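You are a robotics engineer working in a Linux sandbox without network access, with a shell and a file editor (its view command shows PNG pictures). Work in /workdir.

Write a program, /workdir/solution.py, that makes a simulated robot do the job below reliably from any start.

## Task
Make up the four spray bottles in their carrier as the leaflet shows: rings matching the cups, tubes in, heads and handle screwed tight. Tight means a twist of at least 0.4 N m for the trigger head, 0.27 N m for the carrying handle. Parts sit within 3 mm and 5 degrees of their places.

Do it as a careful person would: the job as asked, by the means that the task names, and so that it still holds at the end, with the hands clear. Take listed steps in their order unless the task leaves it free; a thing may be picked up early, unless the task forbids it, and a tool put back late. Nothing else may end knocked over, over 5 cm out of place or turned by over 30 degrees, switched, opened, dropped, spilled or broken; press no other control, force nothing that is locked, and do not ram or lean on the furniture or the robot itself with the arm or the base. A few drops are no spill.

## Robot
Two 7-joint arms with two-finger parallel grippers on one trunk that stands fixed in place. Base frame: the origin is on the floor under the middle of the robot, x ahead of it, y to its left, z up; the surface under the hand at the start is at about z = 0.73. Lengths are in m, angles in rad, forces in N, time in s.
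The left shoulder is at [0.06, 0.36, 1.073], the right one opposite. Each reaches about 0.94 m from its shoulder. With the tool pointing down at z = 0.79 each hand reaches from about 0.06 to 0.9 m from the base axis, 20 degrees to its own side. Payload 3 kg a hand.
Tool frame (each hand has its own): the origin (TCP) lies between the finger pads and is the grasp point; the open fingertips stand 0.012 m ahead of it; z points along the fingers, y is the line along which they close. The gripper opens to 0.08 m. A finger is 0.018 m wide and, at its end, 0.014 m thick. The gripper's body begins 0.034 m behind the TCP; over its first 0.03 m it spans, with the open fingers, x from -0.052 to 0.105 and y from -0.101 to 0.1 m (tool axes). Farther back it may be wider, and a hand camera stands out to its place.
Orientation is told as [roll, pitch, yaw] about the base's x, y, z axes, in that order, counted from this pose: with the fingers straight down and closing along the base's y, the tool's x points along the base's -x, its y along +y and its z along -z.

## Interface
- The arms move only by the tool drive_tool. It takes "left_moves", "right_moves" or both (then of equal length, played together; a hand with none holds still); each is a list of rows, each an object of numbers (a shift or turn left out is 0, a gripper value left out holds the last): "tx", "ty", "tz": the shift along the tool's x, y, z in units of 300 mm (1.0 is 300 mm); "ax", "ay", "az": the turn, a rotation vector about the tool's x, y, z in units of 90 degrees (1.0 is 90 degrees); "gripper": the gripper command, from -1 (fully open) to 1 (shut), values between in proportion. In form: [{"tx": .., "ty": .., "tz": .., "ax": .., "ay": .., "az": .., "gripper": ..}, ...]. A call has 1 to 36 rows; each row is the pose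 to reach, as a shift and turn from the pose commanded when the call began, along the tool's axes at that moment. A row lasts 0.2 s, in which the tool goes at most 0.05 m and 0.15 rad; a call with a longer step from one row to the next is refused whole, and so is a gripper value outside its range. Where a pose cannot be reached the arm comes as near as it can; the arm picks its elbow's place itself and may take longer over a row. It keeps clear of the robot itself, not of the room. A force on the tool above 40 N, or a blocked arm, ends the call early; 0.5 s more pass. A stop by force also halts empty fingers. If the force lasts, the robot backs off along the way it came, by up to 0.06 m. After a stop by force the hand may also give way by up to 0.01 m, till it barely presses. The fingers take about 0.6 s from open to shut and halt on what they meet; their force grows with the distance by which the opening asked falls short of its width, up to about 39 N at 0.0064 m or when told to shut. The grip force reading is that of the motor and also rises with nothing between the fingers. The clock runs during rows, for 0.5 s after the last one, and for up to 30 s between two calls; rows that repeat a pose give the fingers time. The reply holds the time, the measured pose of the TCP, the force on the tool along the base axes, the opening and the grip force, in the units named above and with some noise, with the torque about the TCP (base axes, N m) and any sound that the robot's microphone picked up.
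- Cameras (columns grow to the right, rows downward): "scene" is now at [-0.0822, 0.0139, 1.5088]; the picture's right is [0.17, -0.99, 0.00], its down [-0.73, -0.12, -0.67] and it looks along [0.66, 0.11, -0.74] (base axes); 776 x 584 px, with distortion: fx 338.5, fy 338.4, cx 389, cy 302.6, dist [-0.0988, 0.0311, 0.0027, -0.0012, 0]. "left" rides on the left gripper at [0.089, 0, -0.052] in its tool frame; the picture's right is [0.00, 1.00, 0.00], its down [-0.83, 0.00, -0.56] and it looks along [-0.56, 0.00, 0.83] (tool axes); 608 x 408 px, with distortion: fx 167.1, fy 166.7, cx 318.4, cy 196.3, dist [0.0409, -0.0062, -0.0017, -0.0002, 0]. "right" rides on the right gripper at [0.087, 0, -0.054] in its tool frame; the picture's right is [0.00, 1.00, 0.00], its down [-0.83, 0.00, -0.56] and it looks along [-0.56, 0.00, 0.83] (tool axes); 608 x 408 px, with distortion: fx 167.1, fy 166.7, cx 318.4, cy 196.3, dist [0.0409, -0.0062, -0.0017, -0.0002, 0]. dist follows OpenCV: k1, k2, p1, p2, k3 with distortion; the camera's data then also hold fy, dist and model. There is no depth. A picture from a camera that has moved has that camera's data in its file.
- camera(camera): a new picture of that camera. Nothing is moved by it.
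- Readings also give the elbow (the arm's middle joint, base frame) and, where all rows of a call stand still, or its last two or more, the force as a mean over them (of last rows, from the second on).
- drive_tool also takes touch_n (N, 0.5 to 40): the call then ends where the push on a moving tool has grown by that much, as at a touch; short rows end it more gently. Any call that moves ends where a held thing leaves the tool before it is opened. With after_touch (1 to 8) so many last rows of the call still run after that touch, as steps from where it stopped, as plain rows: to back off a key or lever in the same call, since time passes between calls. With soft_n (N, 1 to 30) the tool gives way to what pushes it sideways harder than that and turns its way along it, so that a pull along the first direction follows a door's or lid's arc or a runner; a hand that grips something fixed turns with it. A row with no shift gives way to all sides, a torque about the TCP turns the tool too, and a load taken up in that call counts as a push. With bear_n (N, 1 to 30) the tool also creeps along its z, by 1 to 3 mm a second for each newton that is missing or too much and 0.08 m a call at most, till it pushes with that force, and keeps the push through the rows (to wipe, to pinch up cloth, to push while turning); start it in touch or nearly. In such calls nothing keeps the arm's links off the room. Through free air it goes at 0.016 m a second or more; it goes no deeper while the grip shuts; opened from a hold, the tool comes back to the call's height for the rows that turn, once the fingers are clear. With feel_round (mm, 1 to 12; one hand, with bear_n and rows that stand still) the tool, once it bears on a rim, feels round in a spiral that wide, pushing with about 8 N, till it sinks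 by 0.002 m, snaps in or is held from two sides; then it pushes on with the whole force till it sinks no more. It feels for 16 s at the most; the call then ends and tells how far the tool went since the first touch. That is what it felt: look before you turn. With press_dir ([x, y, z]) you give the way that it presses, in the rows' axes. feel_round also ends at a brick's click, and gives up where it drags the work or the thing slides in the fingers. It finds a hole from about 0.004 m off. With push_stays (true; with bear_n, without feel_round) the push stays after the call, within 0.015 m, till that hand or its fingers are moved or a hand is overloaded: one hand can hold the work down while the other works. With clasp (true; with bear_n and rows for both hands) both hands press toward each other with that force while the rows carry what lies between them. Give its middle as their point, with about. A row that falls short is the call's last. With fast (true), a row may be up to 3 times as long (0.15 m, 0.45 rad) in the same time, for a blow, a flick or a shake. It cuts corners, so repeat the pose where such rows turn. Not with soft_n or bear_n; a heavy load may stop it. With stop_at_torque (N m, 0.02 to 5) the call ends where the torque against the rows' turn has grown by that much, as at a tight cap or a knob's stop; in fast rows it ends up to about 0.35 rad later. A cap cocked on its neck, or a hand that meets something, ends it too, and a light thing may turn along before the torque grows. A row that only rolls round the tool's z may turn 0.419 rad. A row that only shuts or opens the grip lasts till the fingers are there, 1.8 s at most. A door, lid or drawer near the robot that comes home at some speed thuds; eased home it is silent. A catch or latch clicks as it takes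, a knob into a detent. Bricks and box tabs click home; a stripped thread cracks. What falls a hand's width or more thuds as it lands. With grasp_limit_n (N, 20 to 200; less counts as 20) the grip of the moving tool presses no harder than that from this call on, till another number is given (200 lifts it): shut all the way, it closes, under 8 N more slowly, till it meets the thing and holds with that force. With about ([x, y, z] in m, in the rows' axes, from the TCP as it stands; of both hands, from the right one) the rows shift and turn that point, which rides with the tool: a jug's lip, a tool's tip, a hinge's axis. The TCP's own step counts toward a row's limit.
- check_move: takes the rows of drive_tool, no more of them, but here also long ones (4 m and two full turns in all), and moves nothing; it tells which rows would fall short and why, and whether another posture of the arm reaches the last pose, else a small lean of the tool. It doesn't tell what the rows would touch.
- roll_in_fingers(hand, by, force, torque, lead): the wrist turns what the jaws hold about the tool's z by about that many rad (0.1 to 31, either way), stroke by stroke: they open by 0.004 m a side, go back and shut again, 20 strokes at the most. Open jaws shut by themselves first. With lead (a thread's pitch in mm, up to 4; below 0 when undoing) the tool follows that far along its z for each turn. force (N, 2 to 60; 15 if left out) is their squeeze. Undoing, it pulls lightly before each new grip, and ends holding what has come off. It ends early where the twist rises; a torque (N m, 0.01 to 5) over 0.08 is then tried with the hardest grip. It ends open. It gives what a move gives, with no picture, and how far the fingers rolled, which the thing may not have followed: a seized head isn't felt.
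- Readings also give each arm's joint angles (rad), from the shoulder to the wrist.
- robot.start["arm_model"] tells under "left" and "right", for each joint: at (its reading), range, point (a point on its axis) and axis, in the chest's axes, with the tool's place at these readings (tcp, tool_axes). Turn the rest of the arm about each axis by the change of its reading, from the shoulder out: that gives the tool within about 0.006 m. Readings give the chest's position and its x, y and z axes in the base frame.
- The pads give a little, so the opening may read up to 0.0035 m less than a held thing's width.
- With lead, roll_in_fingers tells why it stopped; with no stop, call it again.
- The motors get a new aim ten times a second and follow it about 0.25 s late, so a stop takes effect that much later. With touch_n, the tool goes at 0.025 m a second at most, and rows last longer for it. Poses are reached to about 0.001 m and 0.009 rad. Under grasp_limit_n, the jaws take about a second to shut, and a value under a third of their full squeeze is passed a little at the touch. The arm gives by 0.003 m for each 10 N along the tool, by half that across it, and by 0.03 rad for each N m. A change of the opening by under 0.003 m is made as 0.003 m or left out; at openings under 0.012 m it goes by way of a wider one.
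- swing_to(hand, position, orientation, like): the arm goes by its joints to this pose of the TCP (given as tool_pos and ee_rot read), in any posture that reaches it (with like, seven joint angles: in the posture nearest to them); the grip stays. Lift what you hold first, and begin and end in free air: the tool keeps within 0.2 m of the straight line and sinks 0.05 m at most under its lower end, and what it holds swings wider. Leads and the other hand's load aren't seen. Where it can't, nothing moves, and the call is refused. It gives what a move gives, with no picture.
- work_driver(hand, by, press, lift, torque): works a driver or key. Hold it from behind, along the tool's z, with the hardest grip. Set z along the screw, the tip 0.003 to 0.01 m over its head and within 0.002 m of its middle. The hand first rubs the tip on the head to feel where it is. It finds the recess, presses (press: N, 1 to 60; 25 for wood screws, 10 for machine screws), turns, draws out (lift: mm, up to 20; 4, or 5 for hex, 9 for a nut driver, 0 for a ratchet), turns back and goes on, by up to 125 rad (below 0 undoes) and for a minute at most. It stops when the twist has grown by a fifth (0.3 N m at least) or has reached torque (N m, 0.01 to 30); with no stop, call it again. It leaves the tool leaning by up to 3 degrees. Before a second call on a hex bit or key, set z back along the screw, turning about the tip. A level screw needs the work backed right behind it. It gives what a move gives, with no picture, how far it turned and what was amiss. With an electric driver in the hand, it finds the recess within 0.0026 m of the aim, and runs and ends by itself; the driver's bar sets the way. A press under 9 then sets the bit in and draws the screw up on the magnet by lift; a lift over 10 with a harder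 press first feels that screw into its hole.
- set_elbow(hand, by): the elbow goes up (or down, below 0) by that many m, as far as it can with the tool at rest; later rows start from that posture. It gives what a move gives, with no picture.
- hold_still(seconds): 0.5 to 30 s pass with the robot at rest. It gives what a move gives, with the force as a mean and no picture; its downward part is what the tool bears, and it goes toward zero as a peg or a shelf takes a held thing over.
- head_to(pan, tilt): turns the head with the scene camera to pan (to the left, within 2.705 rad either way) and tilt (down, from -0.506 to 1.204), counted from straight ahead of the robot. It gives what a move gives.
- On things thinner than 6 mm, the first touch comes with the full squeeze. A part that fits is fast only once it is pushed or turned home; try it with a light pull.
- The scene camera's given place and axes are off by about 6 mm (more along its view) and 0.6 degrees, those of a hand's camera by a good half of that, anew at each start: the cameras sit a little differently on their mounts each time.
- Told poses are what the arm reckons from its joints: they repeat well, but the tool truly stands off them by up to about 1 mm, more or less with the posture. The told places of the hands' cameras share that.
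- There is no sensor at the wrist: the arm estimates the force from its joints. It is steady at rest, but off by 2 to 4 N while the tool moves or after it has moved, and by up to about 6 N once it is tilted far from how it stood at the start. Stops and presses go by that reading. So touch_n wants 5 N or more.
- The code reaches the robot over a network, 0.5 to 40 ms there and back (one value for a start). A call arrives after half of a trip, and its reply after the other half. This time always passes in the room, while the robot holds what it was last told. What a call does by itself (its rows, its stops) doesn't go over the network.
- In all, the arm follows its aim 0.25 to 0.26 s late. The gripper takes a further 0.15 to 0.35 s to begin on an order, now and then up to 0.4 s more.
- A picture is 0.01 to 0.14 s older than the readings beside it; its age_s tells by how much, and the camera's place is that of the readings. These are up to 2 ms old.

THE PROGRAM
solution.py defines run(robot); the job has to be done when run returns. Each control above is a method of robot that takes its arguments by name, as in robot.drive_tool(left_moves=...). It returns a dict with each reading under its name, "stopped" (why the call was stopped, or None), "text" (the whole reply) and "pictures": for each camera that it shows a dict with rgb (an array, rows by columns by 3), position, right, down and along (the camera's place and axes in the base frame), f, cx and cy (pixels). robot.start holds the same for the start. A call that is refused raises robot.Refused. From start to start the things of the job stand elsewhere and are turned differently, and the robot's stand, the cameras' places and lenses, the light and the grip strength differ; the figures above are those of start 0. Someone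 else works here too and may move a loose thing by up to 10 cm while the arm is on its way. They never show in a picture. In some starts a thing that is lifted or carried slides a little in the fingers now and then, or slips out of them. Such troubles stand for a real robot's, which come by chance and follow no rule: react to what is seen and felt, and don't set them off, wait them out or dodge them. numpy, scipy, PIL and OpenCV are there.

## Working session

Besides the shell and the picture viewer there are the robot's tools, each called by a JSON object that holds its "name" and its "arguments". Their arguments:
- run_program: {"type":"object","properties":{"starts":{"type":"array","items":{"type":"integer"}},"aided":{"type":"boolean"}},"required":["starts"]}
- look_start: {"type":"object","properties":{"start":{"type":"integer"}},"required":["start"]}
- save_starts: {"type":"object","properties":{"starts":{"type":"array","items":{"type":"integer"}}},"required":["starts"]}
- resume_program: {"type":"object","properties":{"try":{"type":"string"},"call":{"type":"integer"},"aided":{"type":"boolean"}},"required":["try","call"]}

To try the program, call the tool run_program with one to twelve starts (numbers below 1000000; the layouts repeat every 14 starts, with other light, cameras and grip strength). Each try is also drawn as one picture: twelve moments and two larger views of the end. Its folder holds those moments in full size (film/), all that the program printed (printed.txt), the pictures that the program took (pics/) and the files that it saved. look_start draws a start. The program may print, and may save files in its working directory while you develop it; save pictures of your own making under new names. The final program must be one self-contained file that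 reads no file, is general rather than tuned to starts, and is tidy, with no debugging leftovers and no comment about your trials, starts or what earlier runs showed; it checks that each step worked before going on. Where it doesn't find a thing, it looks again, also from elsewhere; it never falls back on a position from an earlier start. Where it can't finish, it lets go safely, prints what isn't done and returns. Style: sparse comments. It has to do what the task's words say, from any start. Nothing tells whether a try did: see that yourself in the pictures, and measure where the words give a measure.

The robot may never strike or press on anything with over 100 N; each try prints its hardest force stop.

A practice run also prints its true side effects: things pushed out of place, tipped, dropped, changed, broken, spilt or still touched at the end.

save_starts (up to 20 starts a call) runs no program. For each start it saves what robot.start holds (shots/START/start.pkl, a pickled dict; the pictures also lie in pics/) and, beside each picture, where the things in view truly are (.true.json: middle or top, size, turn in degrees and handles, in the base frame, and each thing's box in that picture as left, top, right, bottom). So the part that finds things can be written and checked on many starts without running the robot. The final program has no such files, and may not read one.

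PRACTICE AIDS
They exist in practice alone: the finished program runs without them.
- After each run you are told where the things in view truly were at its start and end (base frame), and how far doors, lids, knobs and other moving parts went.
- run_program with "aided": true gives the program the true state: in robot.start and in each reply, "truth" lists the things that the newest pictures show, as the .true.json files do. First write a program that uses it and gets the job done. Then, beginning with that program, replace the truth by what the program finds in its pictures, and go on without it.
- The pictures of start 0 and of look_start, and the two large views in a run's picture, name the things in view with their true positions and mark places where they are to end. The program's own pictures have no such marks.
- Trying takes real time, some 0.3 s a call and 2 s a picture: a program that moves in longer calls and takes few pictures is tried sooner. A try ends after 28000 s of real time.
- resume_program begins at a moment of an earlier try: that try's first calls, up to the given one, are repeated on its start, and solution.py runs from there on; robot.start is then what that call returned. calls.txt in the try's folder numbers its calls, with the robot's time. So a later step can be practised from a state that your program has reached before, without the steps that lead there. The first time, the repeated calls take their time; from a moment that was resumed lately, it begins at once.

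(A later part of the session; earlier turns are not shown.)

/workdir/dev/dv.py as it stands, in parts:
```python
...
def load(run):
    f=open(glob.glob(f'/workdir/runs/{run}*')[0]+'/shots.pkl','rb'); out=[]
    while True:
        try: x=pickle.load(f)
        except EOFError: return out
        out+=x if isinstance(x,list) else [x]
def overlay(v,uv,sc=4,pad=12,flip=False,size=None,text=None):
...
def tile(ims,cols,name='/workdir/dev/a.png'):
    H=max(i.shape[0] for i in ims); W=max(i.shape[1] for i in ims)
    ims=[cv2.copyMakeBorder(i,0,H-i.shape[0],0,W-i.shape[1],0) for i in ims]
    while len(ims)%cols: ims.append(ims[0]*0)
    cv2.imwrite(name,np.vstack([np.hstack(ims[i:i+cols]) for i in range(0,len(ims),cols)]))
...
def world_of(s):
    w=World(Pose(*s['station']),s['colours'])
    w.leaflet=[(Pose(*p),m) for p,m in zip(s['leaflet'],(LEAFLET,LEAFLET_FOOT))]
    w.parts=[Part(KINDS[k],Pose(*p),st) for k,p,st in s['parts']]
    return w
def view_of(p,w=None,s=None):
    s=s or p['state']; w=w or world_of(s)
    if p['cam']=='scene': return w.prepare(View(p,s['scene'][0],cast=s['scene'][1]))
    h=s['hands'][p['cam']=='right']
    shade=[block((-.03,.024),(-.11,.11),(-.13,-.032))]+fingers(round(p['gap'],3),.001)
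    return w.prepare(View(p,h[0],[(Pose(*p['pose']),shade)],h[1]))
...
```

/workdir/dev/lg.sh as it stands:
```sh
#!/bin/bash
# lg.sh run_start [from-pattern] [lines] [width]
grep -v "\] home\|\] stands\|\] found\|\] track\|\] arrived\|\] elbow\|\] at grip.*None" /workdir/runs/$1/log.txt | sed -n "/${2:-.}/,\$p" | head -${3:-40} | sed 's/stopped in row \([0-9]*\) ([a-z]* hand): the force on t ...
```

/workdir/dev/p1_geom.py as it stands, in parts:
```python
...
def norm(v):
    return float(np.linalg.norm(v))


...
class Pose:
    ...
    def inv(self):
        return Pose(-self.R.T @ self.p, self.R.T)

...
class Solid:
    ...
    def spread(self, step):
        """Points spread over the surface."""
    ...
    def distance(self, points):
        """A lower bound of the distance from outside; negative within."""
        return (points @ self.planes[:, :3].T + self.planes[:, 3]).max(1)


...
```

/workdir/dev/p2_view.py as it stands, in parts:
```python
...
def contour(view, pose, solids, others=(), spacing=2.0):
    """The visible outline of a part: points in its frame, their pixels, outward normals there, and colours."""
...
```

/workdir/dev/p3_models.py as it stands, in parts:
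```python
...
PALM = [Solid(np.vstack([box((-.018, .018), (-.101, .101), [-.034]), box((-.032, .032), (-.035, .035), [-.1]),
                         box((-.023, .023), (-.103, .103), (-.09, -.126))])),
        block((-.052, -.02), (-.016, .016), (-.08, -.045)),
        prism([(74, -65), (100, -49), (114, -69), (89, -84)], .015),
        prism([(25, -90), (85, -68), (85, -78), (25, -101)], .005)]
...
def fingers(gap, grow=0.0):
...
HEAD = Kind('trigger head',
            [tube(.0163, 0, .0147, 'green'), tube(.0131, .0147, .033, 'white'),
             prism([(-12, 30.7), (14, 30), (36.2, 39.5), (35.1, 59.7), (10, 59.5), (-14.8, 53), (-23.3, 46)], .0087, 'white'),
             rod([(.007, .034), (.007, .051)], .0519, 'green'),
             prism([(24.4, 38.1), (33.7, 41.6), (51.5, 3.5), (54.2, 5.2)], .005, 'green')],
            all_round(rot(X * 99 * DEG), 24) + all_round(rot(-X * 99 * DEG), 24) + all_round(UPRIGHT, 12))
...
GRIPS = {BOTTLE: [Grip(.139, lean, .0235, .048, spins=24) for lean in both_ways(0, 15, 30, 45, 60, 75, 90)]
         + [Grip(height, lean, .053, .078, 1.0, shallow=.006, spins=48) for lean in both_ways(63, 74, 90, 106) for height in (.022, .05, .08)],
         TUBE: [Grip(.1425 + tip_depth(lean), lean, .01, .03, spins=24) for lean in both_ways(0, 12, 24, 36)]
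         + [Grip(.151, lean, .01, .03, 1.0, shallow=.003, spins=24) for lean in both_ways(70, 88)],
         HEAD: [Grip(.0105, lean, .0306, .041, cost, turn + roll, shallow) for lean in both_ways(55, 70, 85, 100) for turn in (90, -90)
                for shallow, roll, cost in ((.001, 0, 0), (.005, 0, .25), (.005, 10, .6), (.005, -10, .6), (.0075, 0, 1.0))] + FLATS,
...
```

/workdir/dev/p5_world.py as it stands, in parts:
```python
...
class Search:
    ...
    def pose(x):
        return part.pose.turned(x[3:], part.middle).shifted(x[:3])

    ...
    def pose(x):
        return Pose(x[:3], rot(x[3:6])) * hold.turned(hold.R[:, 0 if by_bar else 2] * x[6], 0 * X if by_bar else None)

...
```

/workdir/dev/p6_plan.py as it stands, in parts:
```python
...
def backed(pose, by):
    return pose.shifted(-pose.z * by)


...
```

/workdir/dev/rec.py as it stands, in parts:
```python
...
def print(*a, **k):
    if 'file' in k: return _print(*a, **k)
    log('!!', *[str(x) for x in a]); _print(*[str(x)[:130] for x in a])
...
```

View /workdir/dev/a.png

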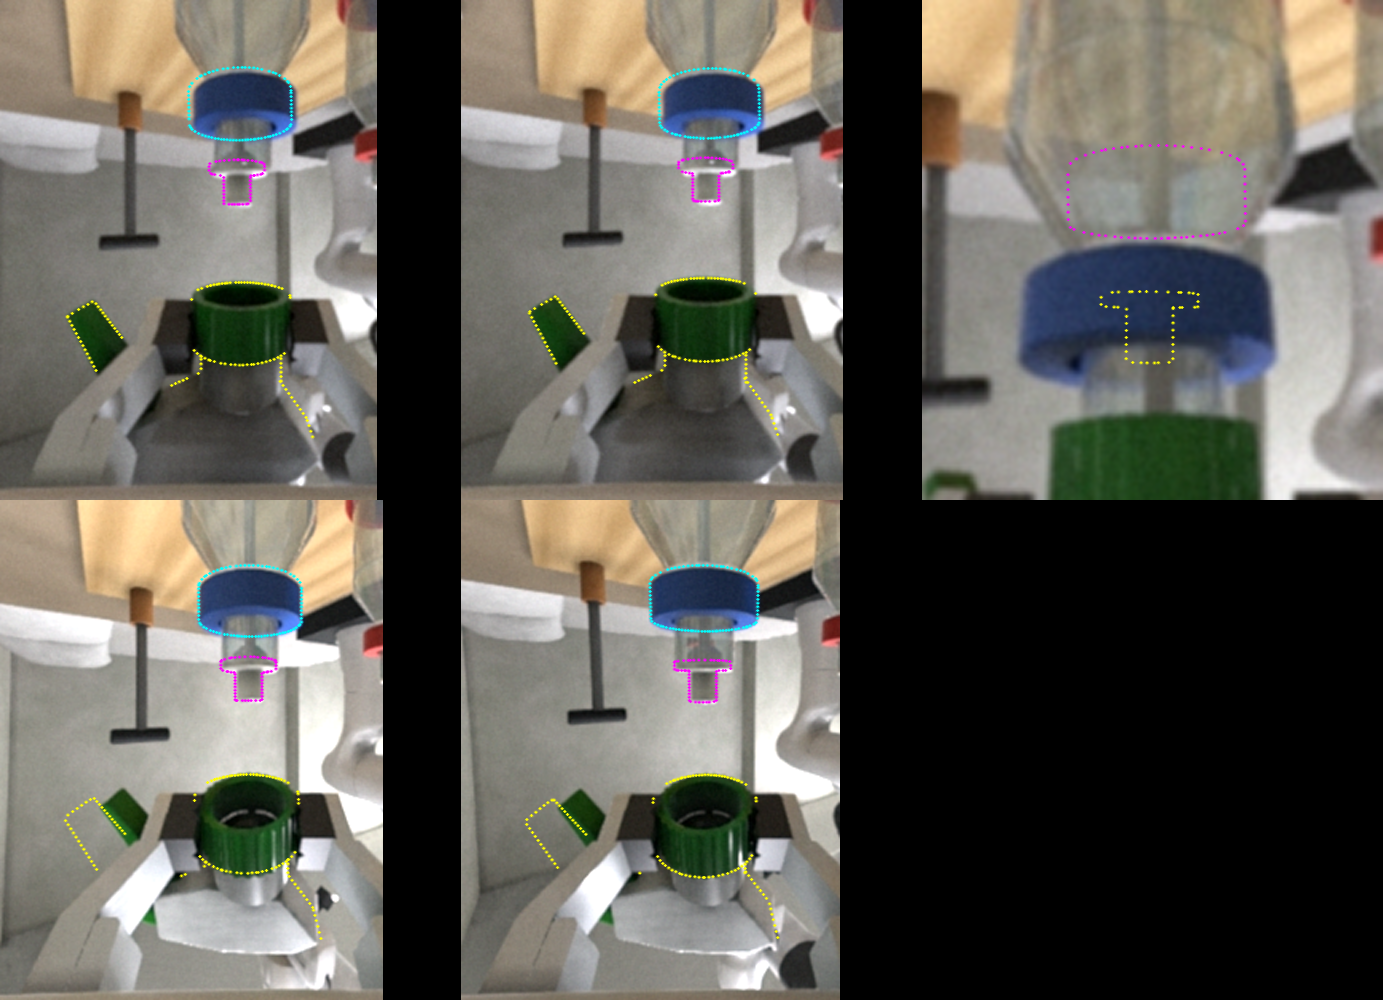

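```bash
cd /workdir/dev; cat > y28.py <<'E'
from dv import *
pts=[s.spread(.001) for s in HEAD.solids]
for g in GRIPS[HEAD][:80]:
    if g.cost>.3: continue
    out=[]
    for P in pts:
        d=min((min(s.distance(backed(g.pose,b).inv()(P)).min() for s in fingers(g.opening)+PALM),b) for b in np.arange(0,.06,.002)); out.append('%.1f@%d'%(d[0]*1e3,d[1]*1e3))
    print(g.lean,g.cost,'trigger side y%+d'%np.sign(g.pose.R[0,1]),out)
E
python y28.py; cat > y29.py <<'E'
from dv import *
ims=[]
for run,i in (('024_start8',59),('024_start9',59),('024_start9',84),('024_start9',106)):
    sh=load(run); p=sh[i]; w=world_of(p['state']); v=view_of(p,w); T=Pose(*p['pose'])
    t=min((q for q in w.parts if q.kind is HEAD),key=lambda q:norm(q.pose.p-T(.06*Z)))
    ims.append(overlay(v,contour(v,t.pose,HEAD.solids)[1],size=450,pad=50))
tile(ims,4)
E
python y29.py; ./lg.sh 024_start8 "step.*fit trigger" 8
```

```text
-100 0 trigger side y-1 ['4.2@0', '7.4@0', '8.7@2', '24.9@2', '2.4@2']
-100 0.25 trigger side y-1 ['4.2@0', '7.4@0', '8.7@0', '24.9@8', '2.4@0']
-100 0 trigger side y+1 ['4.2@0', '7.4@0', '8.7@2', '24.9@2', '2.2@0']
-100 0.25 trigger side y+1 ['4.2@0', '7.4@0', '8.7@0', '24.9@8', '2.2@0']
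-85 0 trigger side y-1 ['4.2@0', '7.4@0', '9.7@0', '25.1@0', '1.3@0']
-85 0.25 trigger side y-1 ['4.2@0', '7.4@0', '9.7@0', '25.3@0', '2.4@0']
-85 0 trigger side y+1 ['4.2@0', '7.4@0', '9.7@0', '25.1@0', '1.6@0']
-85 0.25 trigger side y+1 ['4.2@0', '7.4@0', '9.7@0', '25.3@0', '2.7@0']
-70 0 trigger side y-1 ['4.2@0', '7.4@0', '6.5@2', '18.0@0', '0.0@0']
-70 0.25 trigger side y-1 ['4.2@0', '7.4@0', '6.5@0', '19.8@0', '1.1@0']
-70 0 trigger side y+1 ['4.2@0', '7.4@0', '6.5@2', '18.0@0', '-0.0@0']
-70 0.25 trigger side y+1 ['4.2@0', '7.4@0', '6.5@0', '19.9@0', '1.3@0']
-55 0 trigger side y-1 ['4.2@0', '7.4@0', '3.2@14', '10.9@0', '-1.8@0']
-55 0.25 trigger side y-1 ['4.2@0', '7.4@0', '3.2@14', '12.1@0', '-1.1@0']
-55 0 trigger side y+1 ['4.2@0', '7.4@0', '3.2@14', '10.9@0', '-1.8@0']
-55 0.25 trigger side y+1 ['4.2@0', '7.4@0', '3.2@14', '12.2@0', '-0.7@0']
55 0 trigger side y-1 ['4.2@0', '7.4@0', '3.2@14', '10.9@0', '-1.8@0']
55 0.25 trigger side y-1 ['4.2@0', '7.4@0', '3.2@14', '12.2@0', '-0.7@0']
55 0 trigger side y+1 ['4.2@0', '7.4@0', '3.2@14', '10.9@0', '-1.8@0']
55 0.25 trigger side y+1 ['4.2@0', '7.4@0', '3.2@14', '12.1@0', '-1.1@0']
70 0 trigger side y-1 ['4.2@0', '7.4@0', '6.5@2', '18.0@0', '-0.0@0']
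70 0.25 trigger side y-1 ['4.2@0', '7.4@0', '6.5@0', '19.9@0', '1.3@0']
70 0 trigger side y+1 ['4.2@0', '7.4@0', '6.5@2', '18.0@0', '0.0@0']
70 0.25 trigger side y+1 ['4.2@0', '7.4@0', '6.5@0', '19.8@0', '1.1@0']
85 0 trigger side y-1 ['4.2@0', '7.4@0', '9.7@0', '25.1@0', '1.6@0']
85 0.25 trigger side y-1 ['4.2@0', '7.4@0', '9.7@0', '25.3@0', '2.7@0']
85 0 trigger side y+1 ['4.2@0', '7.4@0', '9.7@0', '25.1@0', '1.3@0']
85 0.25 trigger side y+1 ['4.2@0', '7.4@0', '9.7@0', '25.3@0', '2.4@0']
100 0 trigger side y-1 ['4.2@0', '7.4@0', '8.7@0', '24.9@2', '2.2@0']
100 0.25 trigger side y-1 ['4.2@0', '7.4@0', '8.7@0', '24.9@8', '2.2@0']
100 0 trigger side y+1 ['4.2@0', '7.4@0', '8.7@0', '24.9@2', '2.4@2']
100 0.25 trigger side y+1 ['4.2@0', '7.4@0', '8.7@0', '24.9@8', '2.4@0']
p59 t483] === step 13 fit trigger head 0 cpu 49 wall 893
p59 t483] pick trigger head right [ .4351 -.2685 .7548] -55 .0306 1.4711 1.0
p60 t494] confirm trigger head [ .4347 -.2692 .755 ] [-.0004 -.0006 .0002] [ .7007 .4982 -.2452] .9598
p60 t494] room .0016
p60 t499] gap .0306 .0306
p61 t512] hold trigger head [ .0011 -.0002 .0006] [-.2323 5.5363 -.1601] .386
p61 t512] marks [-.0007 .001 .0006] .6763
p62 t514] hold trigger head [-.0008 .0001 -.0005] [-.1739 3.6531 -.1958] .434
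```

View /workdir/dev/a.png

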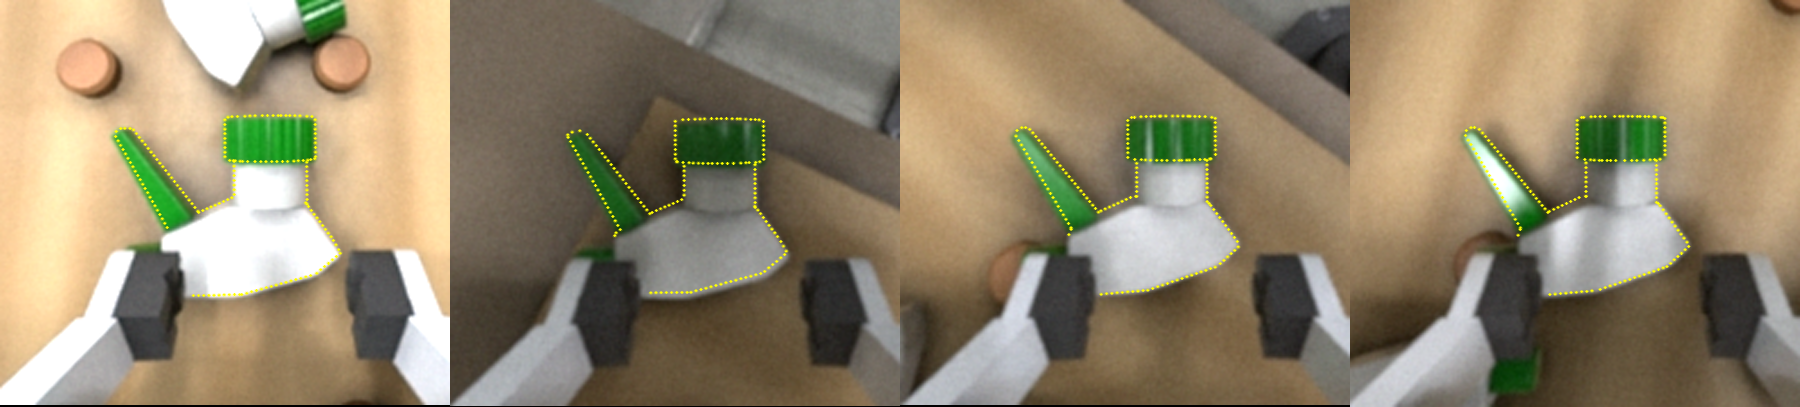

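```bash
cd /workdir; ls; ls dev; wc -l dev/p[0-9]*_*.py; ls runs | tail -20
```

```text
dev
pics
runs
shots
solution.py
start0
a.png
b.png
base.py
cal.pkl
dv.py
e1.py
e2.py
ed.py
fix1.npy
fix2.npy
head.npy
heads1.pkl
holds.pkl
lg.sh
m1.png
mk.sh
mont.py
p1_geom.py
p2_view.py
p3_models.py
p4_arm.py
p5_world.py
p6_plan.py
p7_rig.py
p8_job.py
rec.py
show.py
t1.py
t10.py
t11.py
t12.py
t2.py
t3.py
t4.py
t5.py
t6.py
t7.py
t8.py
t9.py
things.txt
u1.py
u2.py
u3.py
u4.py
u5.py
v1.py
v2.py
v3.py
v4.py
vis.py
w0.py
w1.py
w2.py
w3.py
w4.py
w5.py
worlds.pkl
x0.py
x1.py
x2.py
x3.py
y1.py
y10.py
y11.py
y12.py
y13.py
y14.py
y15.py
y16.py
y17.py
y18.py
y19.py
y2.py
y20.py
y21.py
y22.py
y23.py
y24.py
y25.py
y26.py
y27.py
y28.py
y29.py
y3.py
y4.py
y5.py
y6.py
y7.py
y8.py
y9.py
   182 dev/p1_geom.py
   218 dev/p2_view.py
   151 dev/p3_models.py
   199 dev/p4_arm.py
   375 dev/p5_world.py
   342 dev/p6_plan.py
   341 dev/p7_rig.py
   237 dev/p8_job.py
  2045 total
019_start24
019_start26
019_start27
020_start1
021_start10
021_start11
021_start4
021_start7
021_start8
021_start9
022_start3
022_start8
023_start3
023_start8
024_start0
024_start2
024_start3
024_start5
024_start8
024_start9
```

```bash
cd /workdir/dev; cat p1_geom.py p2_view.py p3_models.py
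```

```text
from copy import copy
from functools import cached_property, lru_cache
from itertools import permutations, product

import cv2
import numpy as np
from scipy.spatial import ConvexHull, cKDTree
from scipy.spatial.transform import Rotation

DEG = np.pi / 180
X, Y, Z = np.eye(3)
DOWN = np.diag([-1.0, 1.0, -1.0])


def vec(*a):
    return np.array(a, float)


def norm(v):
    return float(np.linalg.norm(v))


def unit(v):
    v = np.asarray(v, float)
    return v / (np.linalg.norm(v, axis=-1, keepdims=True) + 1e-12)


def flat(v):
    return vec(v[0], v[1], 0)


def level(p, z):
    return vec(p[0], p[1], z)


def wrap(a):
    return (a + np.pi) % (2 * np.pi) - np.pi


def rot(v):
    return cv2.Rodrigues(np.asarray(v, float))[0]


def rotvec(R):
    return Rotation.from_matrix(R).as_rotvec()


def angle(a, b):
    return float(np.arccos(np.clip(unit(a) @ unit(b), -1, 1)))


def heading(a):
    return vec(np.cos(a), np.sin(a), 0)


def bearing(v):
    return float(np.arctan2(v[1], v[0]))


def align(a, b):
    """The shortest turn that takes direction a to direction b."""
    return rot(unit(np.cross(a, b)) * angle(a, b))


def axes(z, y):
    """Axes with the given z, and y as near to the given one as may be."""
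    z = unit(z)
    x = unit(np.cross(y, z))
    return np.c_[x, np.cross(z, x), z]


class Pose:
    def __init__(self, p=(0, 0, 0), R=np.eye(3)):
        self.p, self.R = np.array(p, float), np.array(R, float)

    def __mul__(self, other):
        return Pose(self.p + self.R @ other.p, self.R @ other.R)

    def __call__(self, points):
        return np.asarray(points) @ self.R.T + self.p

    def inv(self):
        return Pose(-self.R.T @ self.p, self.R.T)

    def shifted(self, d):
        return Pose(self.p + d, self.R)

    def turned(self, w, about=None):
        about = self.p if about is None else about
        return Pose(about + rot(w) @ (self.p - about), rot(w) @ self.R)

    def toward(self, other, share):
        return Pose(self.p + share * (other.p - self.p), rot(share * rotvec(other.R @ self.R.T)) @ self.R)

    @property
    def z(self):
        return self.R[:, 2]


def circle(r, z, n=32):
    a = np.arange(n) * 2 * np.pi / n
    return np.c_[r * np.cos(a), r * np.sin(a), np.full(n, z)]


def box(x, y, z):
    return np.array([[a, b, c] for a in x for b in y for c in z], float)


class Solid:
    """A convex piece of a part; bore is (radius, low z, high z) of a hole along z."""

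    def __init__(self, verts, colour=None, bore=None):
        self.verts, self.colour, self.bore = np.asarray(verts, float), colour, bore
        hull = ConvexHull(self.verts)
        self.faces = hull.equations
        self.planes = self.faces[np.unique(self.faces.round(5), axis=0, return_index=True)[1]]
        self.edges = np.array([(i, j, *np.delete(tri, k)) for i, tri in enumerate(hull.simplices)
                               for k, j in enumerate(hull.neighbors[i]) if i < j])
        self.middle, self.low, self.high = self.verts.mean(0), self.verts.min(0), self.verts.max(0)
        self.radius = np.linalg.norm(self.verts - self.middle, axis=1).max()
        self.triangles = self.verts[hull.simplices]

    def spread(self, step):
        """Points spread over the surface."""
        found = [self.verts]
        for a, b, c in self.triangles:
            n = int(1.5 * max(norm(b - a), norm(c - a), norm(c - b)) / step) + 1
            i, j = (k[:, None] / n for k in np.triu_indices(n + 1))
            found.append(a + i * (b - a) + (1 - j) * (c - a))
        found = np.vstack(found)
        return found[np.unique(np.round(found / step), axis=0, return_index=True)[1]]

    @cached_property
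    def skin(self):
        return self.spread(np.clip(self.radius / 12, 0.003, 0.008))

    def through_bore(self, eye, points):
        r, lo, hi = self.bore
        d = points - eye
        return np.all([np.hypot(*(eye + d * ((z - eye[2]) / (d[:, 2:] + 1e-12)))[:, :2].T) < r for z in (lo, hi)], 0)

    def entry(self, eye, points):
        """Where the rays from eye enter the solid (1 is at the point), inf where they miss."""
        a = self.planes[:, :3] @ eye + self.planes[:, 3]
        b = (points - eye) @ self.planes[:, :3].T
        t = -a / np.where(abs(b) < 1e-12, 1e-12, b)
        first, last = np.where(b < 0, t, 0).max(1), np.where(b >= 0, t, np.inf).min(1)
        hit = first < last
        if self.bore:
            hit &= ~self.through_bore(eye, points)
        return np.where(hit, first, np.inf)

    def outline(self, eye, step):
        """Points of the outline seen from eye, with their tangents and outward directions."""
        front = self.faces[:, :3] @ eye + self.faces[:, 3] > 0
        e = self.edges[front[self.edges[:, 0]] != front[self.edges[:, 1]]]
        a, d = self.verts[e[:, 2]], self.verts[e[:, 3]] - self.verts[e[:, 2]]
        ends = np.r_[0, np.cumsum(np.linalg.norm(np.cross(d, unit(a - eye)), axis=1))]
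        s = np.arange(step / 2, ends[-1], step)
        i = np.searchsorted(ends, s) - 1
        P, T = a[i] + d[i] * ((s - ends[i]) / np.diff(ends)[i])[:, None], unit(d[i])
        N = unit(np.cross(T, P - eye))
        N *= np.sign(np.sum(N * (P - self.middle), 1))[:, None]
        if self.bore:
            r, lo, hi = self.bore
            n = max(8, int(2 * np.pi * r / step))
            Q, inward = np.r_[circle(r, lo, n), circle(r, hi, n)], -np.tile(circle(1, 0, n), (2, 1))
            seen = self.through_bore(eye, Q + 3e-4 * inward)
            P, T, N = np.r_[P, Q[seen]], np.r_[T, np.cross(inward[seen], Z)], np.r_[N, inward[seen]]
        return P, T, N

    def distance(self, points):
        """A lower bound of the distance from outside; negative within."""
        return (points @ self.planes[:, :3].T + self.planes[:, 3]).max(1)


def lathe(profile, colour=None, bore=None, n=32):
    return Solid(np.vstack([circle(r, z, n) for r, z in profile]), colour, bore)


def tube(r, lo, hi, colour=None, inner=None, n=32):
    return lathe([(r, lo), (r, hi)], colour, inner and (inner, lo, hi), n)


def ramp(v, lo, hi):
    return np.clip((v - lo) / (hi - lo), 0, 1)


def sample(image, uv):
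    pts = uv.reshape(-1, 2).astype(np.float32)
    n = len(pts)
    pts = np.r_[pts, np.zeros((-n % 512 + 512, 2), np.float32)].reshape(-1, 512, 2)
    out = cv2.remap(image, pts, None, cv2.INTER_CUBIC, borderMode=cv2.BORDER_REPLICATE)
    return out.reshape((-1,) + image.shape[2:])[:n].reshape(uv.shape[:-1] + image.shape[2:])


def gradients(image):
    gx, gy = (cv2.Sobel(image, -1, *d, scale=1 / 8) for d in ((1, 0), (0, 1)))
    return [cv2.GaussianBlur((a * b).sum(2), (0, 0), 0.7) for a, b in ((gx, gx), (gy, gy), (gx, gy))]


class View:
    """A picture with its camera. mount is the camera's shift and turn from where it is told to be."""

    def __init__(self, pic, mount=np.zeros(6), blockers=(), cast=np.ones(3)):
        self.rgb = pic['rgb'].astype(np.float32) / np.float32(cast)
        self.told = Pose(pic['position'], Rotation.from_matrix(np.c_[pic['right'], pic['down'], pic['along']]).as_matrix())
        self.f, self.centre = vec(pic['f'], pic.get('fy', pic['f'])), vec(pic['cx'], pic['cy'])
        self.dist = np.array(pic.get('dist', np.zeros(5)), float)
        self.mount, self.blockers, self.maps = mount, blockers, {}
        self.tint, self.telling = np.float32(0.47), {}
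        self.size = vec(self.rgb.shape[1], self.rgb.shape[0])

    def balance(self, cast):
        self.rgb, self.maps = self.rgb / np.float32(cast), {}

    @property
    def pose(self):
        return self.told * Pose(self.mount[:3], rot(self.mount[3:]))

    def project(self, points):
        q = self.pose.inv()(points)
        x, y = np.moveaxis(q[..., :2] / np.maximum(q[..., 2:], 1e-3), -1, 0)
        r2 = np.minimum(x * x + y * y, 6)
        k1, k2, p1, p2, k3 = self.dist
        g = 1 + r2 * (k1 + r2 * (k2 + r2 * k3))
        return np.stack([x * g + 2 * p1 * x * y + p2 * (r2 + 2 * x * x),
                         y * g + p1 * (r2 + 2 * y * y) + 2 * p2 * x * y], -1) * self.f + self.centre

    def rays(self, uv):
        K = np.array([[self.f[0], 0, self.centre[0]], [0, self.f[1], self.centre[1]], [0, 0, 1]])
        q = cv2.undistortPointsIter(np.reshape(uv, (-1, 1, 2)).astype(float), K, self.dist, None, None, (3, 20, 1e-6))[:, 0]
        return (np.c_[q, np.ones(len(q))] @ self.pose.R.T).reshape(np.shape(uv)[:-1] + (3,))

    def shows(self, points, margin=3):
        """Which points lie in the picture with nothing of the hand in front."""
        uv = self.project(points)
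        ok = np.all((uv > margin) & (uv < self.size - 1 - margin), 1) & ((points - self.pose.p) @ self.pose.z > 0.01)
        return ok & ~hidden(self.pose.p, points, self.blockers)

    def share(self, colour):
        """For each pixel, from 0 to 1, how well it fits the colour."""
        if 'a' not in self.maps:
            r, g, b = np.moveaxis(np.log(cv2.GaussianBlur(self.rgb, (0, 0), 0.6) + 4), -1, 0)
            self.maps.update(a=r - g, b=b - g, light=g)
        if colour not in self.maps:
            a, b, light = self.maps['a'], self.maps['b'], self.maps['light']
            grey = lambda: ramp(a - 0.5 * b, 0.17, 0.07) * ramp(a, -0.3, -0.15) * ramp(abs(b), 0.35, 0.2)
            rule = {'red': lambda: ramp(a + 0.5 * b, 0.25, 0.55),
                    'yellow': lambda: ramp(-b - 1.2 * a, 0.3, 0.65) * ramp(a, -0.15, 0.0) * ramp(a, 0.55, 0.42),
                    'green': lambda: ramp(-a, 0.15, 0.45) * ramp(-b, 0.05, 0.25),
                    'blue': lambda: ramp(b, 0.15, 0.4),
                    'white': lambda: grey() * ramp(light, 4.3, 4.9),
                    'dark': lambda: grey() * ramp(light, 4.7, 4.4),
                    'black': lambda: ramp(light, 4.1, 3.6) * ramp(np.hypot(a, b), 0.45, 0.3),
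                    'clear': lambda: ramp(self.warmth(a - b), 0.88, 0.62) * ramp(b, 0.3, 0.15)}
            self.maps[colour] = rule[colour]().astype(np.float32)
        return self.maps[colour]

    def warmth(self, tint):
        """Red over blue, as a share of what the bare board or desk has thereabouts."""
        ratio = cv2.GaussianBlur(tint, (0, 0), 0.8) / self.tint
        small = cv2.resize(np.minimum(ratio, 1.05) * self.telling['clear'], None, fx=0.25, fy=0.25, interpolation=cv2.INTER_AREA)
        bare = cv2.morphologyEx(cv2.medianBlur(small, 3), cv2.MORPH_CLOSE, cv2.getStructuringElement(cv2.MORPH_ELLIPSE, (15, 15)))
        return ratio / cv2.resize(bare, ratio.shape[::-1]).clip(0.75, 1.05)

    def directions(self):
        """The ray of every pixel."""
        size = tuple(self.size.astype(int))
        u, v = ((np.arange(n // 4) + 0.5) * n / (n // 4) - 0.5 for n in size)
        return cv2.resize(self.rays(np.stack(np.meshgrid(u, v), -1)).astype(np.float32), size)

    def compare(self, before, moved):
        """Notes as the colour 'new' what differs from an earlier view from about the same place, but for the moved things.

        Also notes the new edges: for a normal n, the weights of nx * nx, ny * ny and nx * ny, and which pixels count."""
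        d, eye = self.directions(), self.pose.p
        uv = before.project(eye + d * ((eye[2] - BOARD_Z - .04) / np.maximum(-d[..., 2:], .3))).astype(np.float32)
        new, old = (np.log(cv2.GaussianBlur(rgb, (0, 0), 0.7) + 12) for rgb in (self.rgb, cv2.remap(before.rgb, uv, None, cv2.INTER_CUBIC).clip(0)))
        (xx, yy, xy), busy, free = gradients(new), sum(gradients(old)[:2]), self.telling['free']
        self.edges = np.float32(np.dstack([*([xx - yy, yy - xx, 4 * xy] / (xx + yy + 2 * busy + .0005)), free]) * free[..., None])
        self.maps['new'] = np.float32(ramp(np.linalg.norm(new - old - np.median(new - old), axis=2) / (1 + 3 * np.sqrt(busy)), 0.08, 0.2))
        mask = np.zeros(self.rgb.shape[:2], np.uint8)
        for pose, solids in moved:
            for solid in solids:
                self.paint(mask, pose, solid, 2)
        self.telling['new'] = free & (mask == 0)

    def paint(self, mask, pose, solid, grow=0):
        points = pose(solid.verts)
        if solid.radius > 0.05:
            a, b = points[solid.edges[:, 2]], points[solid.edges[:, 3]]
            points = np.vstack([a + t * (b - a) for t in np.linspace(0, 1, 9)])
        points = points[(points - self.pose.p) @ self.pose.z > 0.02]
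        if len(points) > 2:
            hull = cv2.convexHull(self.project(points).round().astype(np.int32))
            cv2.fillConvexPoly(mask, hull, 1)
            cv2.polylines(mask, [hull], True, 1, 1 + 2 * grow)


def hidden(eye, points, things):
    out = np.zeros(len(points), bool)
    for pose, solids in things:
        back = pose.inv()
        e, q = back(eye), back(points)
        rays = unit(q - e)
        for s in solids:
            near = np.linalg.norm(np.cross(rays, s.middle - e), axis=1) < s.radius
            if near.any():
                out[near] |= s.entry(e, q[near]) < 0.99
    return out


def contour(view, pose, solids, others=(), spacing=2.0):
    """The visible outline of a part: points in its frame, their pixels, outward normals there, and colours."""
    eye = pose.inv()(view.pose.p)
    found = []
    for s in solids:
        if s.colour is None:
            continue
        pixel = norm(s.middle - eye) / view.f[0]
        P, T, N = s.outline(eye, spacing * pixel)
        beside = P + N * pixel
        ok = np.ones(len(P), bool)
        for o in solids:
            if o is not s:
                ok &= o.entry(eye, beside) > (1e9 if o.colour == s.colour else 1.0)
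        found.append((P[ok], T[ok], N[ok], np.full(ok.sum(), s.colour)))
    P, T, N, colours = (np.concatenate(a) for a in zip(*found))
    ok = view.shows(pose(P)) & ~hidden(view.pose.p, pose(P), others)
    if 'clear' in colours:
        ok &= (colours != 'clear') | (sample(np.float32(view.telling['clear']), view.project(pose(P))) > 0.5)
    P, T, N, colours = P[ok], T[ok], N[ok], colours[ok]
    uv = view.project(pose(P))
    t = unit(view.project(pose(P + 1e-4 * T)) - uv)
    n = np.c_[t[:, 1], -t[:, 0]]
    n *= np.sign(np.sum(n * (view.project(pose(P + 1e-4 * N)) - uv), 1))[:, None]
    return P, uv, n, colours


def find_edges(view, uv, n, colours, reach):
    """For each outline point the offset along its normal to where its colour ends, and whether it does."""
    if not len(uv):
        return np.zeros(0), np.zeros(0, bool)
    s = np.arange(-reach - 2.5, reach + 2.51, 0.5)
    line = uv[:, None] + s[:, None] * n[:, None]
    side = 0.7 * np.c_[-n[:, 1], n[:, 0]][:, None]
    rgb = (sample(view.rgb, line + side) + sample(view.rgb, line - side)) / 2
    slope = np.zeros(line.shape[:2])
    slope[:, 1:-1] = np.linalg.norm(rgb[:, 2:] - rgb[:, :-2], axis=2)
    score = np.zeros(line.shape[:2])
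    for colour in set(colours):
        rows = colours == colour
        if colour.startswith('any'):
            score[rows, 5:-5] = ramp(slope[rows, 5:-5], 0, 15) + slope[rows, 5:-5] / 200
        else:
            m = sample(view.share(colour), line[rows])
            score[rows, 4:-4] = (m[:, :-8] + m[:, 2:-6] + m[:, 3:-5] - m[:, 5:-3] - m[:, 6:-2] - m[:, 8:]) / 3
    rows = np.arange(len(uv))
    i = np.argmax(score * (1 - 0.4 * (s / (reach + 1)) ** 2), 1)
    ok = score[rows, i] > 0.3
    near = np.clip(i[:, None] + np.arange(-2, 3), 2, len(s) - 3)
    i = near[rows, np.argmax(slope[rows[:, None], near], 1)]
    a, b, c = slope[rows, i - 1], slope[rows, i], slope[rows, i + 1]
    offset = s[i] + 0.5 * np.clip((a - c) / (2 * np.minimum(a - 2 * b + c, -1e-3)), -1, 1)
    return offset, ok & (abs(offset) <= reach + 0.5)


def fit(x, sigma, sights, reaches=(8, 5, 3, 2, 1.5), mean=None):
    """Fits parameters, with a prior, so that outlines meet edges; blur may swell all outlines alike.

    sights(x) lists (view, pose, solids, others). Returns the parameters, the share of the outline
    that lies on an edge, and the parameters' spread."""
    mean = np.r_[x if mean is None else mean, 0.0]
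    x, sigma = np.r_[x, 0.0], np.r_[sigma, 0.3]
    agreement, spread = 0.0, sigma
    for reach in reaches:
        marks, total = [], 0
        for view, pose, solids, others in sights(x[:-1]):
            P, uv, n, colours = contour(view, pose, solids, others)
            offset, ok = find_edges(view, uv, n, colours, reach)
            marks.append((P[ok], n[ok], (uv + offset[:, None] * n)[ok]))
            total += len(P)

        def misses(y):
            return y[-1] + np.concatenate([np.sum((s[0].project(s[1](P)) - edge) * n, 1) for s, (P, n, edge) in zip(sights(y[:-1]), marks)])

        r = misses(x)
        if len(r) < 6:
            return x[:-1], 0.0, sigma[:-1]
        J = np.stack([(misses(x + 1e-3 * sigma * e) - r) / 1e-3 for e in np.eye(len(x))], 1)
        step = np.zeros(len(x))
        for scale in np.geomspace(reach, max(0.4, reach / 4), 5):
            w = 1 / (1 + ((r + J @ step) / scale) ** 2) / (8 * max(0.4, reach / 4) ** 2)
            H = J.T @ (J * w[:, None]) + np.eye(len(x))
            step = -np.linalg.solve(H, J.T @ (w * r) + (x - mean) / sigma)
        x = x + step * sigma
        agreement = np.sum(abs(misses(x)) < 0.9) / total
        spread = sigma * np.sqrt(np.diag(np.linalg.inv(H)))
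    return x[:-1], float(agreement), spread[:-1]


def prism(outline, half, colour=None):
    """An outline in x and z, given in mm, drawn out along y."""
    return Solid([[x / 1000, y, z / 1000] for x, z in outline for y in (-half, half)], colour)


def rod(profile, z, colour=None):
    """A turned piece along x."""
    return Solid(np.vstack([circle(r, x, 16) for r, x in profile])[:, ::-1] + [0, 0, z], colour)


def block(x, y, z, colour=None):
    return Solid(box(x, y, z), colour)


def placed(solid, pose):
    return Solid(pose(solid.verts), solid.colour)


@lru_cache(None)
def ball(r):
    return [lathe([(r * np.cos(a), r * np.sin(a)) for a in np.linspace(-1.3, 1.3, 5)], n=10)]


# The gripper, in its tool frame.
PALM = [Solid(np.vstack([box((-.018, .018), (-.101, .101), [-.034]), box((-.032, .032), (-.035, .035), [-.1]),
                         box((-.023, .023), (-.103, .103), (-.09, -.126))])),
        block((-.052, -.02), (-.016, .016), (-.08, -.045)),
        prism([(74, -65), (100, -49), (114, -69), (89, -84)], .015),
        prism([(25, -90), (85, -68), (85, -78), (25, -101)], .005)]
WRIST = [tube(.046, -.295, -.1, n=16), block((-.03, .03), (-.09, 0), (-.16, -.11))]
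LENS = Pose([.088, 0, -.053], axes([-.56, 0, .83], [-.83, 0, -.56]))
WIDEST = .08


@lru_cache(None)
def fingers(gap, grow=0.0):
    out = []
    for side in (1, -1):
        def slab(half, y0, y1, z):
            return box((-half - grow, half + grow), side * (gap / 2 + vec(y0 - grow, y1 + grow)), z)
        out += [Solid(slab(.009, 0, .014, (-.007, .012 + grow))),
                Solid(np.r_[slab(.009, .007, .016, [-.005]), slab(.0105, .007, .027, [-.034])])]
    return out


def pads(gap):
    return [block((-.0085, .0085), side * (gap / 2 + vec(0, .0085)), (-.0067, .0088), 'black') for side in (1, -1)]


class Kind:
    """A sort of part, with its origin at its foot and z along its axis; the turns in which it can rest, and what shows when it is fitted."""

    def __init__(self, name, solids, turns, top=slice(None)):
        self.name, self.solids, self.top, self.skin = name, solids, solids[top], np.vstack([s.skin for s in solids])
        self.middle = (self.skin.min(0) + self.skin.max(0)) / 2
        self.rests = [Pose(-level(R @ self.middle, (self.skin @ R[2]).min()), R) for R in turns]
        self.round = all(norm(s.middle[:2]) < 1e-6 and np.allclose(s.high[0], s.high[1]) for s in solids)

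    def distance(self, a, b):
        return max(norm(a(self.middle) - b(self.middle)), .05 * (angle(a.z, b.z) if self.round else norm(rotvec(a.R @ b.R.T))))


def all_round(R, count, span=2 * np.pi):
    return [rot(Z * span * i / count) @ R for i in range(count)]


UPRIGHT = np.eye(3)
COLOURS = ('blue', 'green', 'red', 'yellow')
RINGS = {colour: Kind(colour + ' ring', [tube(.021, 0, .013, colour, .0132)], [UPRIGHT]) for colour in COLOURS}
BOTTLE = Kind('bottle', [lathe([(.0245, 0), (.0268, .004), (.0268, .095), (.012, .119)], 'clear'),
                         tube(.0177, .1203, .1223, 'white', .0115), tube(.0115, .1223, .151, 'clear')],
              [UPRIGHT] + all_round(rot(Y * 90 * DEG), 30), slice(1, 2))
TUBE = Kind('dip tube', [tube(.0025, 0, .128, 'white', n=12), lathe([(.0025, .126), (.008, .138)], 'white', n=16),
                         tube(.0115, .138, .141, 'white'), tube(.0056, .141, .154, 'white', n=16)],
            [UPRIGHT] + all_round(rot(Y * 86 * DEG), 72), slice(2, 4))
HEAD = Kind('trigger head',
            [tube(.0163, 0, .0147, 'green'), tube(.0131, .0147, .033, 'white'),
             prism([(-12, 30.7), (14, 30), (36.2, 39.5), (35.1, 59.7), (10, 59.5), (-14.8, 53), (-23.3, 46)], .0087, 'white'),
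             rod([(.007, .034), (.007, .051)], .0519, 'green'),
             prism([(24.4, 38.1), (33.7, 41.6), (51.5, 3.5), (54.2, 5.2)], .005, 'green')],
            all_round(rot(X * 99 * DEG), 24) + all_round(rot(-X * 99 * DEG), 24) + all_round(UPRIGHT, 12))
HANDLE = Kind('handle', [tube(.0088, 0, .018, 'dark', n=16), tube(.0076, .018, .207, 'dark', n=16),
                         rod([(.008, -.04), (.011, -.037), (.011, .037), (.008, .04)], .215, 'black')],
              all_round(UPRIGHT, 12, np.pi) + all_round(rot(X * 90 * DEG), 60))

# The work place, with the origin on the board under the carrier's middle.
BOARD_Z, BOARD_THICKNESS = .741, .011
CUP_PLACES = [vec(.0525 * x, .0525 * y, .006) for x, y in ((1, 1), (1, -1), (-1, 1), (-1, -1))]
CUP_HEIGHT = .0405
CUP = {colour: [tube(.032, 0, CUP_HEIGHT, colour, .0287)] for colour in COLOURS}
DESK = ((-.245, .55), (-.6, .6))
BOARD = ((-.22, .12), (-.43, .43))
BOARD_TOP = [block(*BOARD, (-.001, 0), 'any')]
STUD = [tube(.014, 0, .031, n=12), tube(.004, .031, .045, n=12)]
HOMES = [(HANDLE, vec(.05, .385, 0))] + [(TUBE, vec(.09, -.1975 - .055 * i, 0)) for i in range(4)]
TRAY = [block((-.101, .101), (-.101, .101), (0, .009))]
RACK = [block((.076, .104), (-.39, -.17), (0, .0605)), placed(tube(.014, 0, .035, n=12), Pose(HOMES[0][1]))]
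FIXTURE = TRAY + RACK + STUD
FIXTURE += [placed(tube(.011, 0, .008, n=12), Pose([x, y, 0])) for x in (-.11, -.01) for y in (-.22, -.355)]
LEAFLET = [block((0, .002), (-.21, .21), (0, .302), 'any')]
LEAFLET_FOOT = [block((0, .15), (-.21, .21), (0, .003))]


class Grip:
    """A way to hold a part, across its axis at a height, leaning from straight down toward or away from the camera."""

    def __init__(self, height, lean, width, opening, cost=0.0, turn=0, shallow=0.0, spins=1, pose=None, stand_off=.06):
        self.pose = (pose or Pose(Z * height, rot(Z * turn * DEG))) * Pose(R=rot(Y * lean * DEG) @ DOWN) * Pose(-Z * shallow)
        self.width, self.opening, self.cost, self.lean, self.stand_off = width, opening, cost, lean, stand_off
        self.variants = [Pose(R=R) * self.pose for R in all_round(UPRIGHT, spins)]


def tip_depth(lean):
    return .012 * np.cos(lean * DEG) + .009 * abs(np.sin(lean * DEG))


def both_ways(*leans):
    return sorted({sign * lean for lean in leans for sign in (1, -1)})


FLATS = [Grip(.048, lean, .0177, .036, turn=turn) for lean in both_ways(0, 12, 24, 34) for turn in (0, 180)]
BAR_GRIPS = [Grip(.214, lean, .021, .046, turn=turn) for lean in both_ways(0, 12, 25) for turn in (0, 180)]
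BAR_GRIPS += [Grip(0, 0, .021, .046, .2, pose=Pose(Z * .215, rot(X * roll * DEG) @ rot(Z * turn * DEG))) for roll in both_ways(12, 25) for turn in (0, 180)]
STEM_GRIPS = [Grip(height, lean, .0155, .036, .5, turn, .003) for height, leans in ((.168, (45, 57)), (.18, (70, 90)))
              for lean in both_ways(*leans) for turn in (90, -90)]
STEADYING = [Grip(height, lean, .053, .074, cost, shallow=.005, spins=72, stand_off=stand_off) for stand_off, cost in ((.05, 0), (.02, .3))
             for height, lean in ((.085, -68), (.085, 80), (.07, 80), (.075, 90))]
GRIPS = {BOTTLE: [Grip(.139, lean, .0235, .048, spins=24) for lean in both_ways(0, 15, 30, 45, 60, 75, 90)]
         + [Grip(height, lean, .053, .078, 1.0, shallow=.006, spins=48) for lean in both_ways(63, 74, 90, 106) for height in (.022, .05, .08)],
         TUBE: [Grip(.1425 + tip_depth(lean), lean, .01, .03, spins=24) for lean in both_ways(0, 12, 24, 36)]
         + [Grip(.151, lean, .01, .03, 1.0, shallow=.003, spins=24) for lean in both_ways(70, 88)],
         HEAD: [Grip(.0105, lean, .0306, .041, cost, turn + roll, shallow) for lean in both_ways(55, 70, 85, 100) for turn in (90, -90)
                for shallow, roll, cost in ((.001, 0, 0), (.005, 0, .25), (.005, 10, .6), (.005, -10, .6), (.0075, 0, 1.0))] + FLATS,
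         HANDLE: BAR_GRIPS + STEM_GRIPS}
for ring in RINGS.values():
    GRIPS[ring] = [Grip(.0018 + tip_depth(lean), lean, .0405, .06, spins=24) for lean in both_ways(0, 15, 30, 42)]
    GRIPS[ring] += [Grip(.008, lean, .0405, .06, 1.0, spins=24) for lean in both_ways(65, 90)]


def across_head(x, z, slope, width, opening):
    """Grips on a lying head that do for shifting it, though not for fitting it."""
    return [Grip(0, lean, width, opening, cost, shallow=shallow,
                 pose=Pose([x, 0, z], rot(X * side * roll * DEG) @ axes(side * Y, flip * rot(-Y * slope * DEG) @ X)))
            for lean in both_ways(0, 18, 36) for side in (1, -1) for flip in (1, -1) for roll in (0, -9)
            for shallow, cost in ((.005, .5), (.009, 1.2))]


MAKESHIFT = {HEAD: across_head(.001, .0295, 90, .059, .076) + across_head(.0455, .0165, 35, .005, .015)
             + across_head(.049, .0519, 90, .013, .023)}
```

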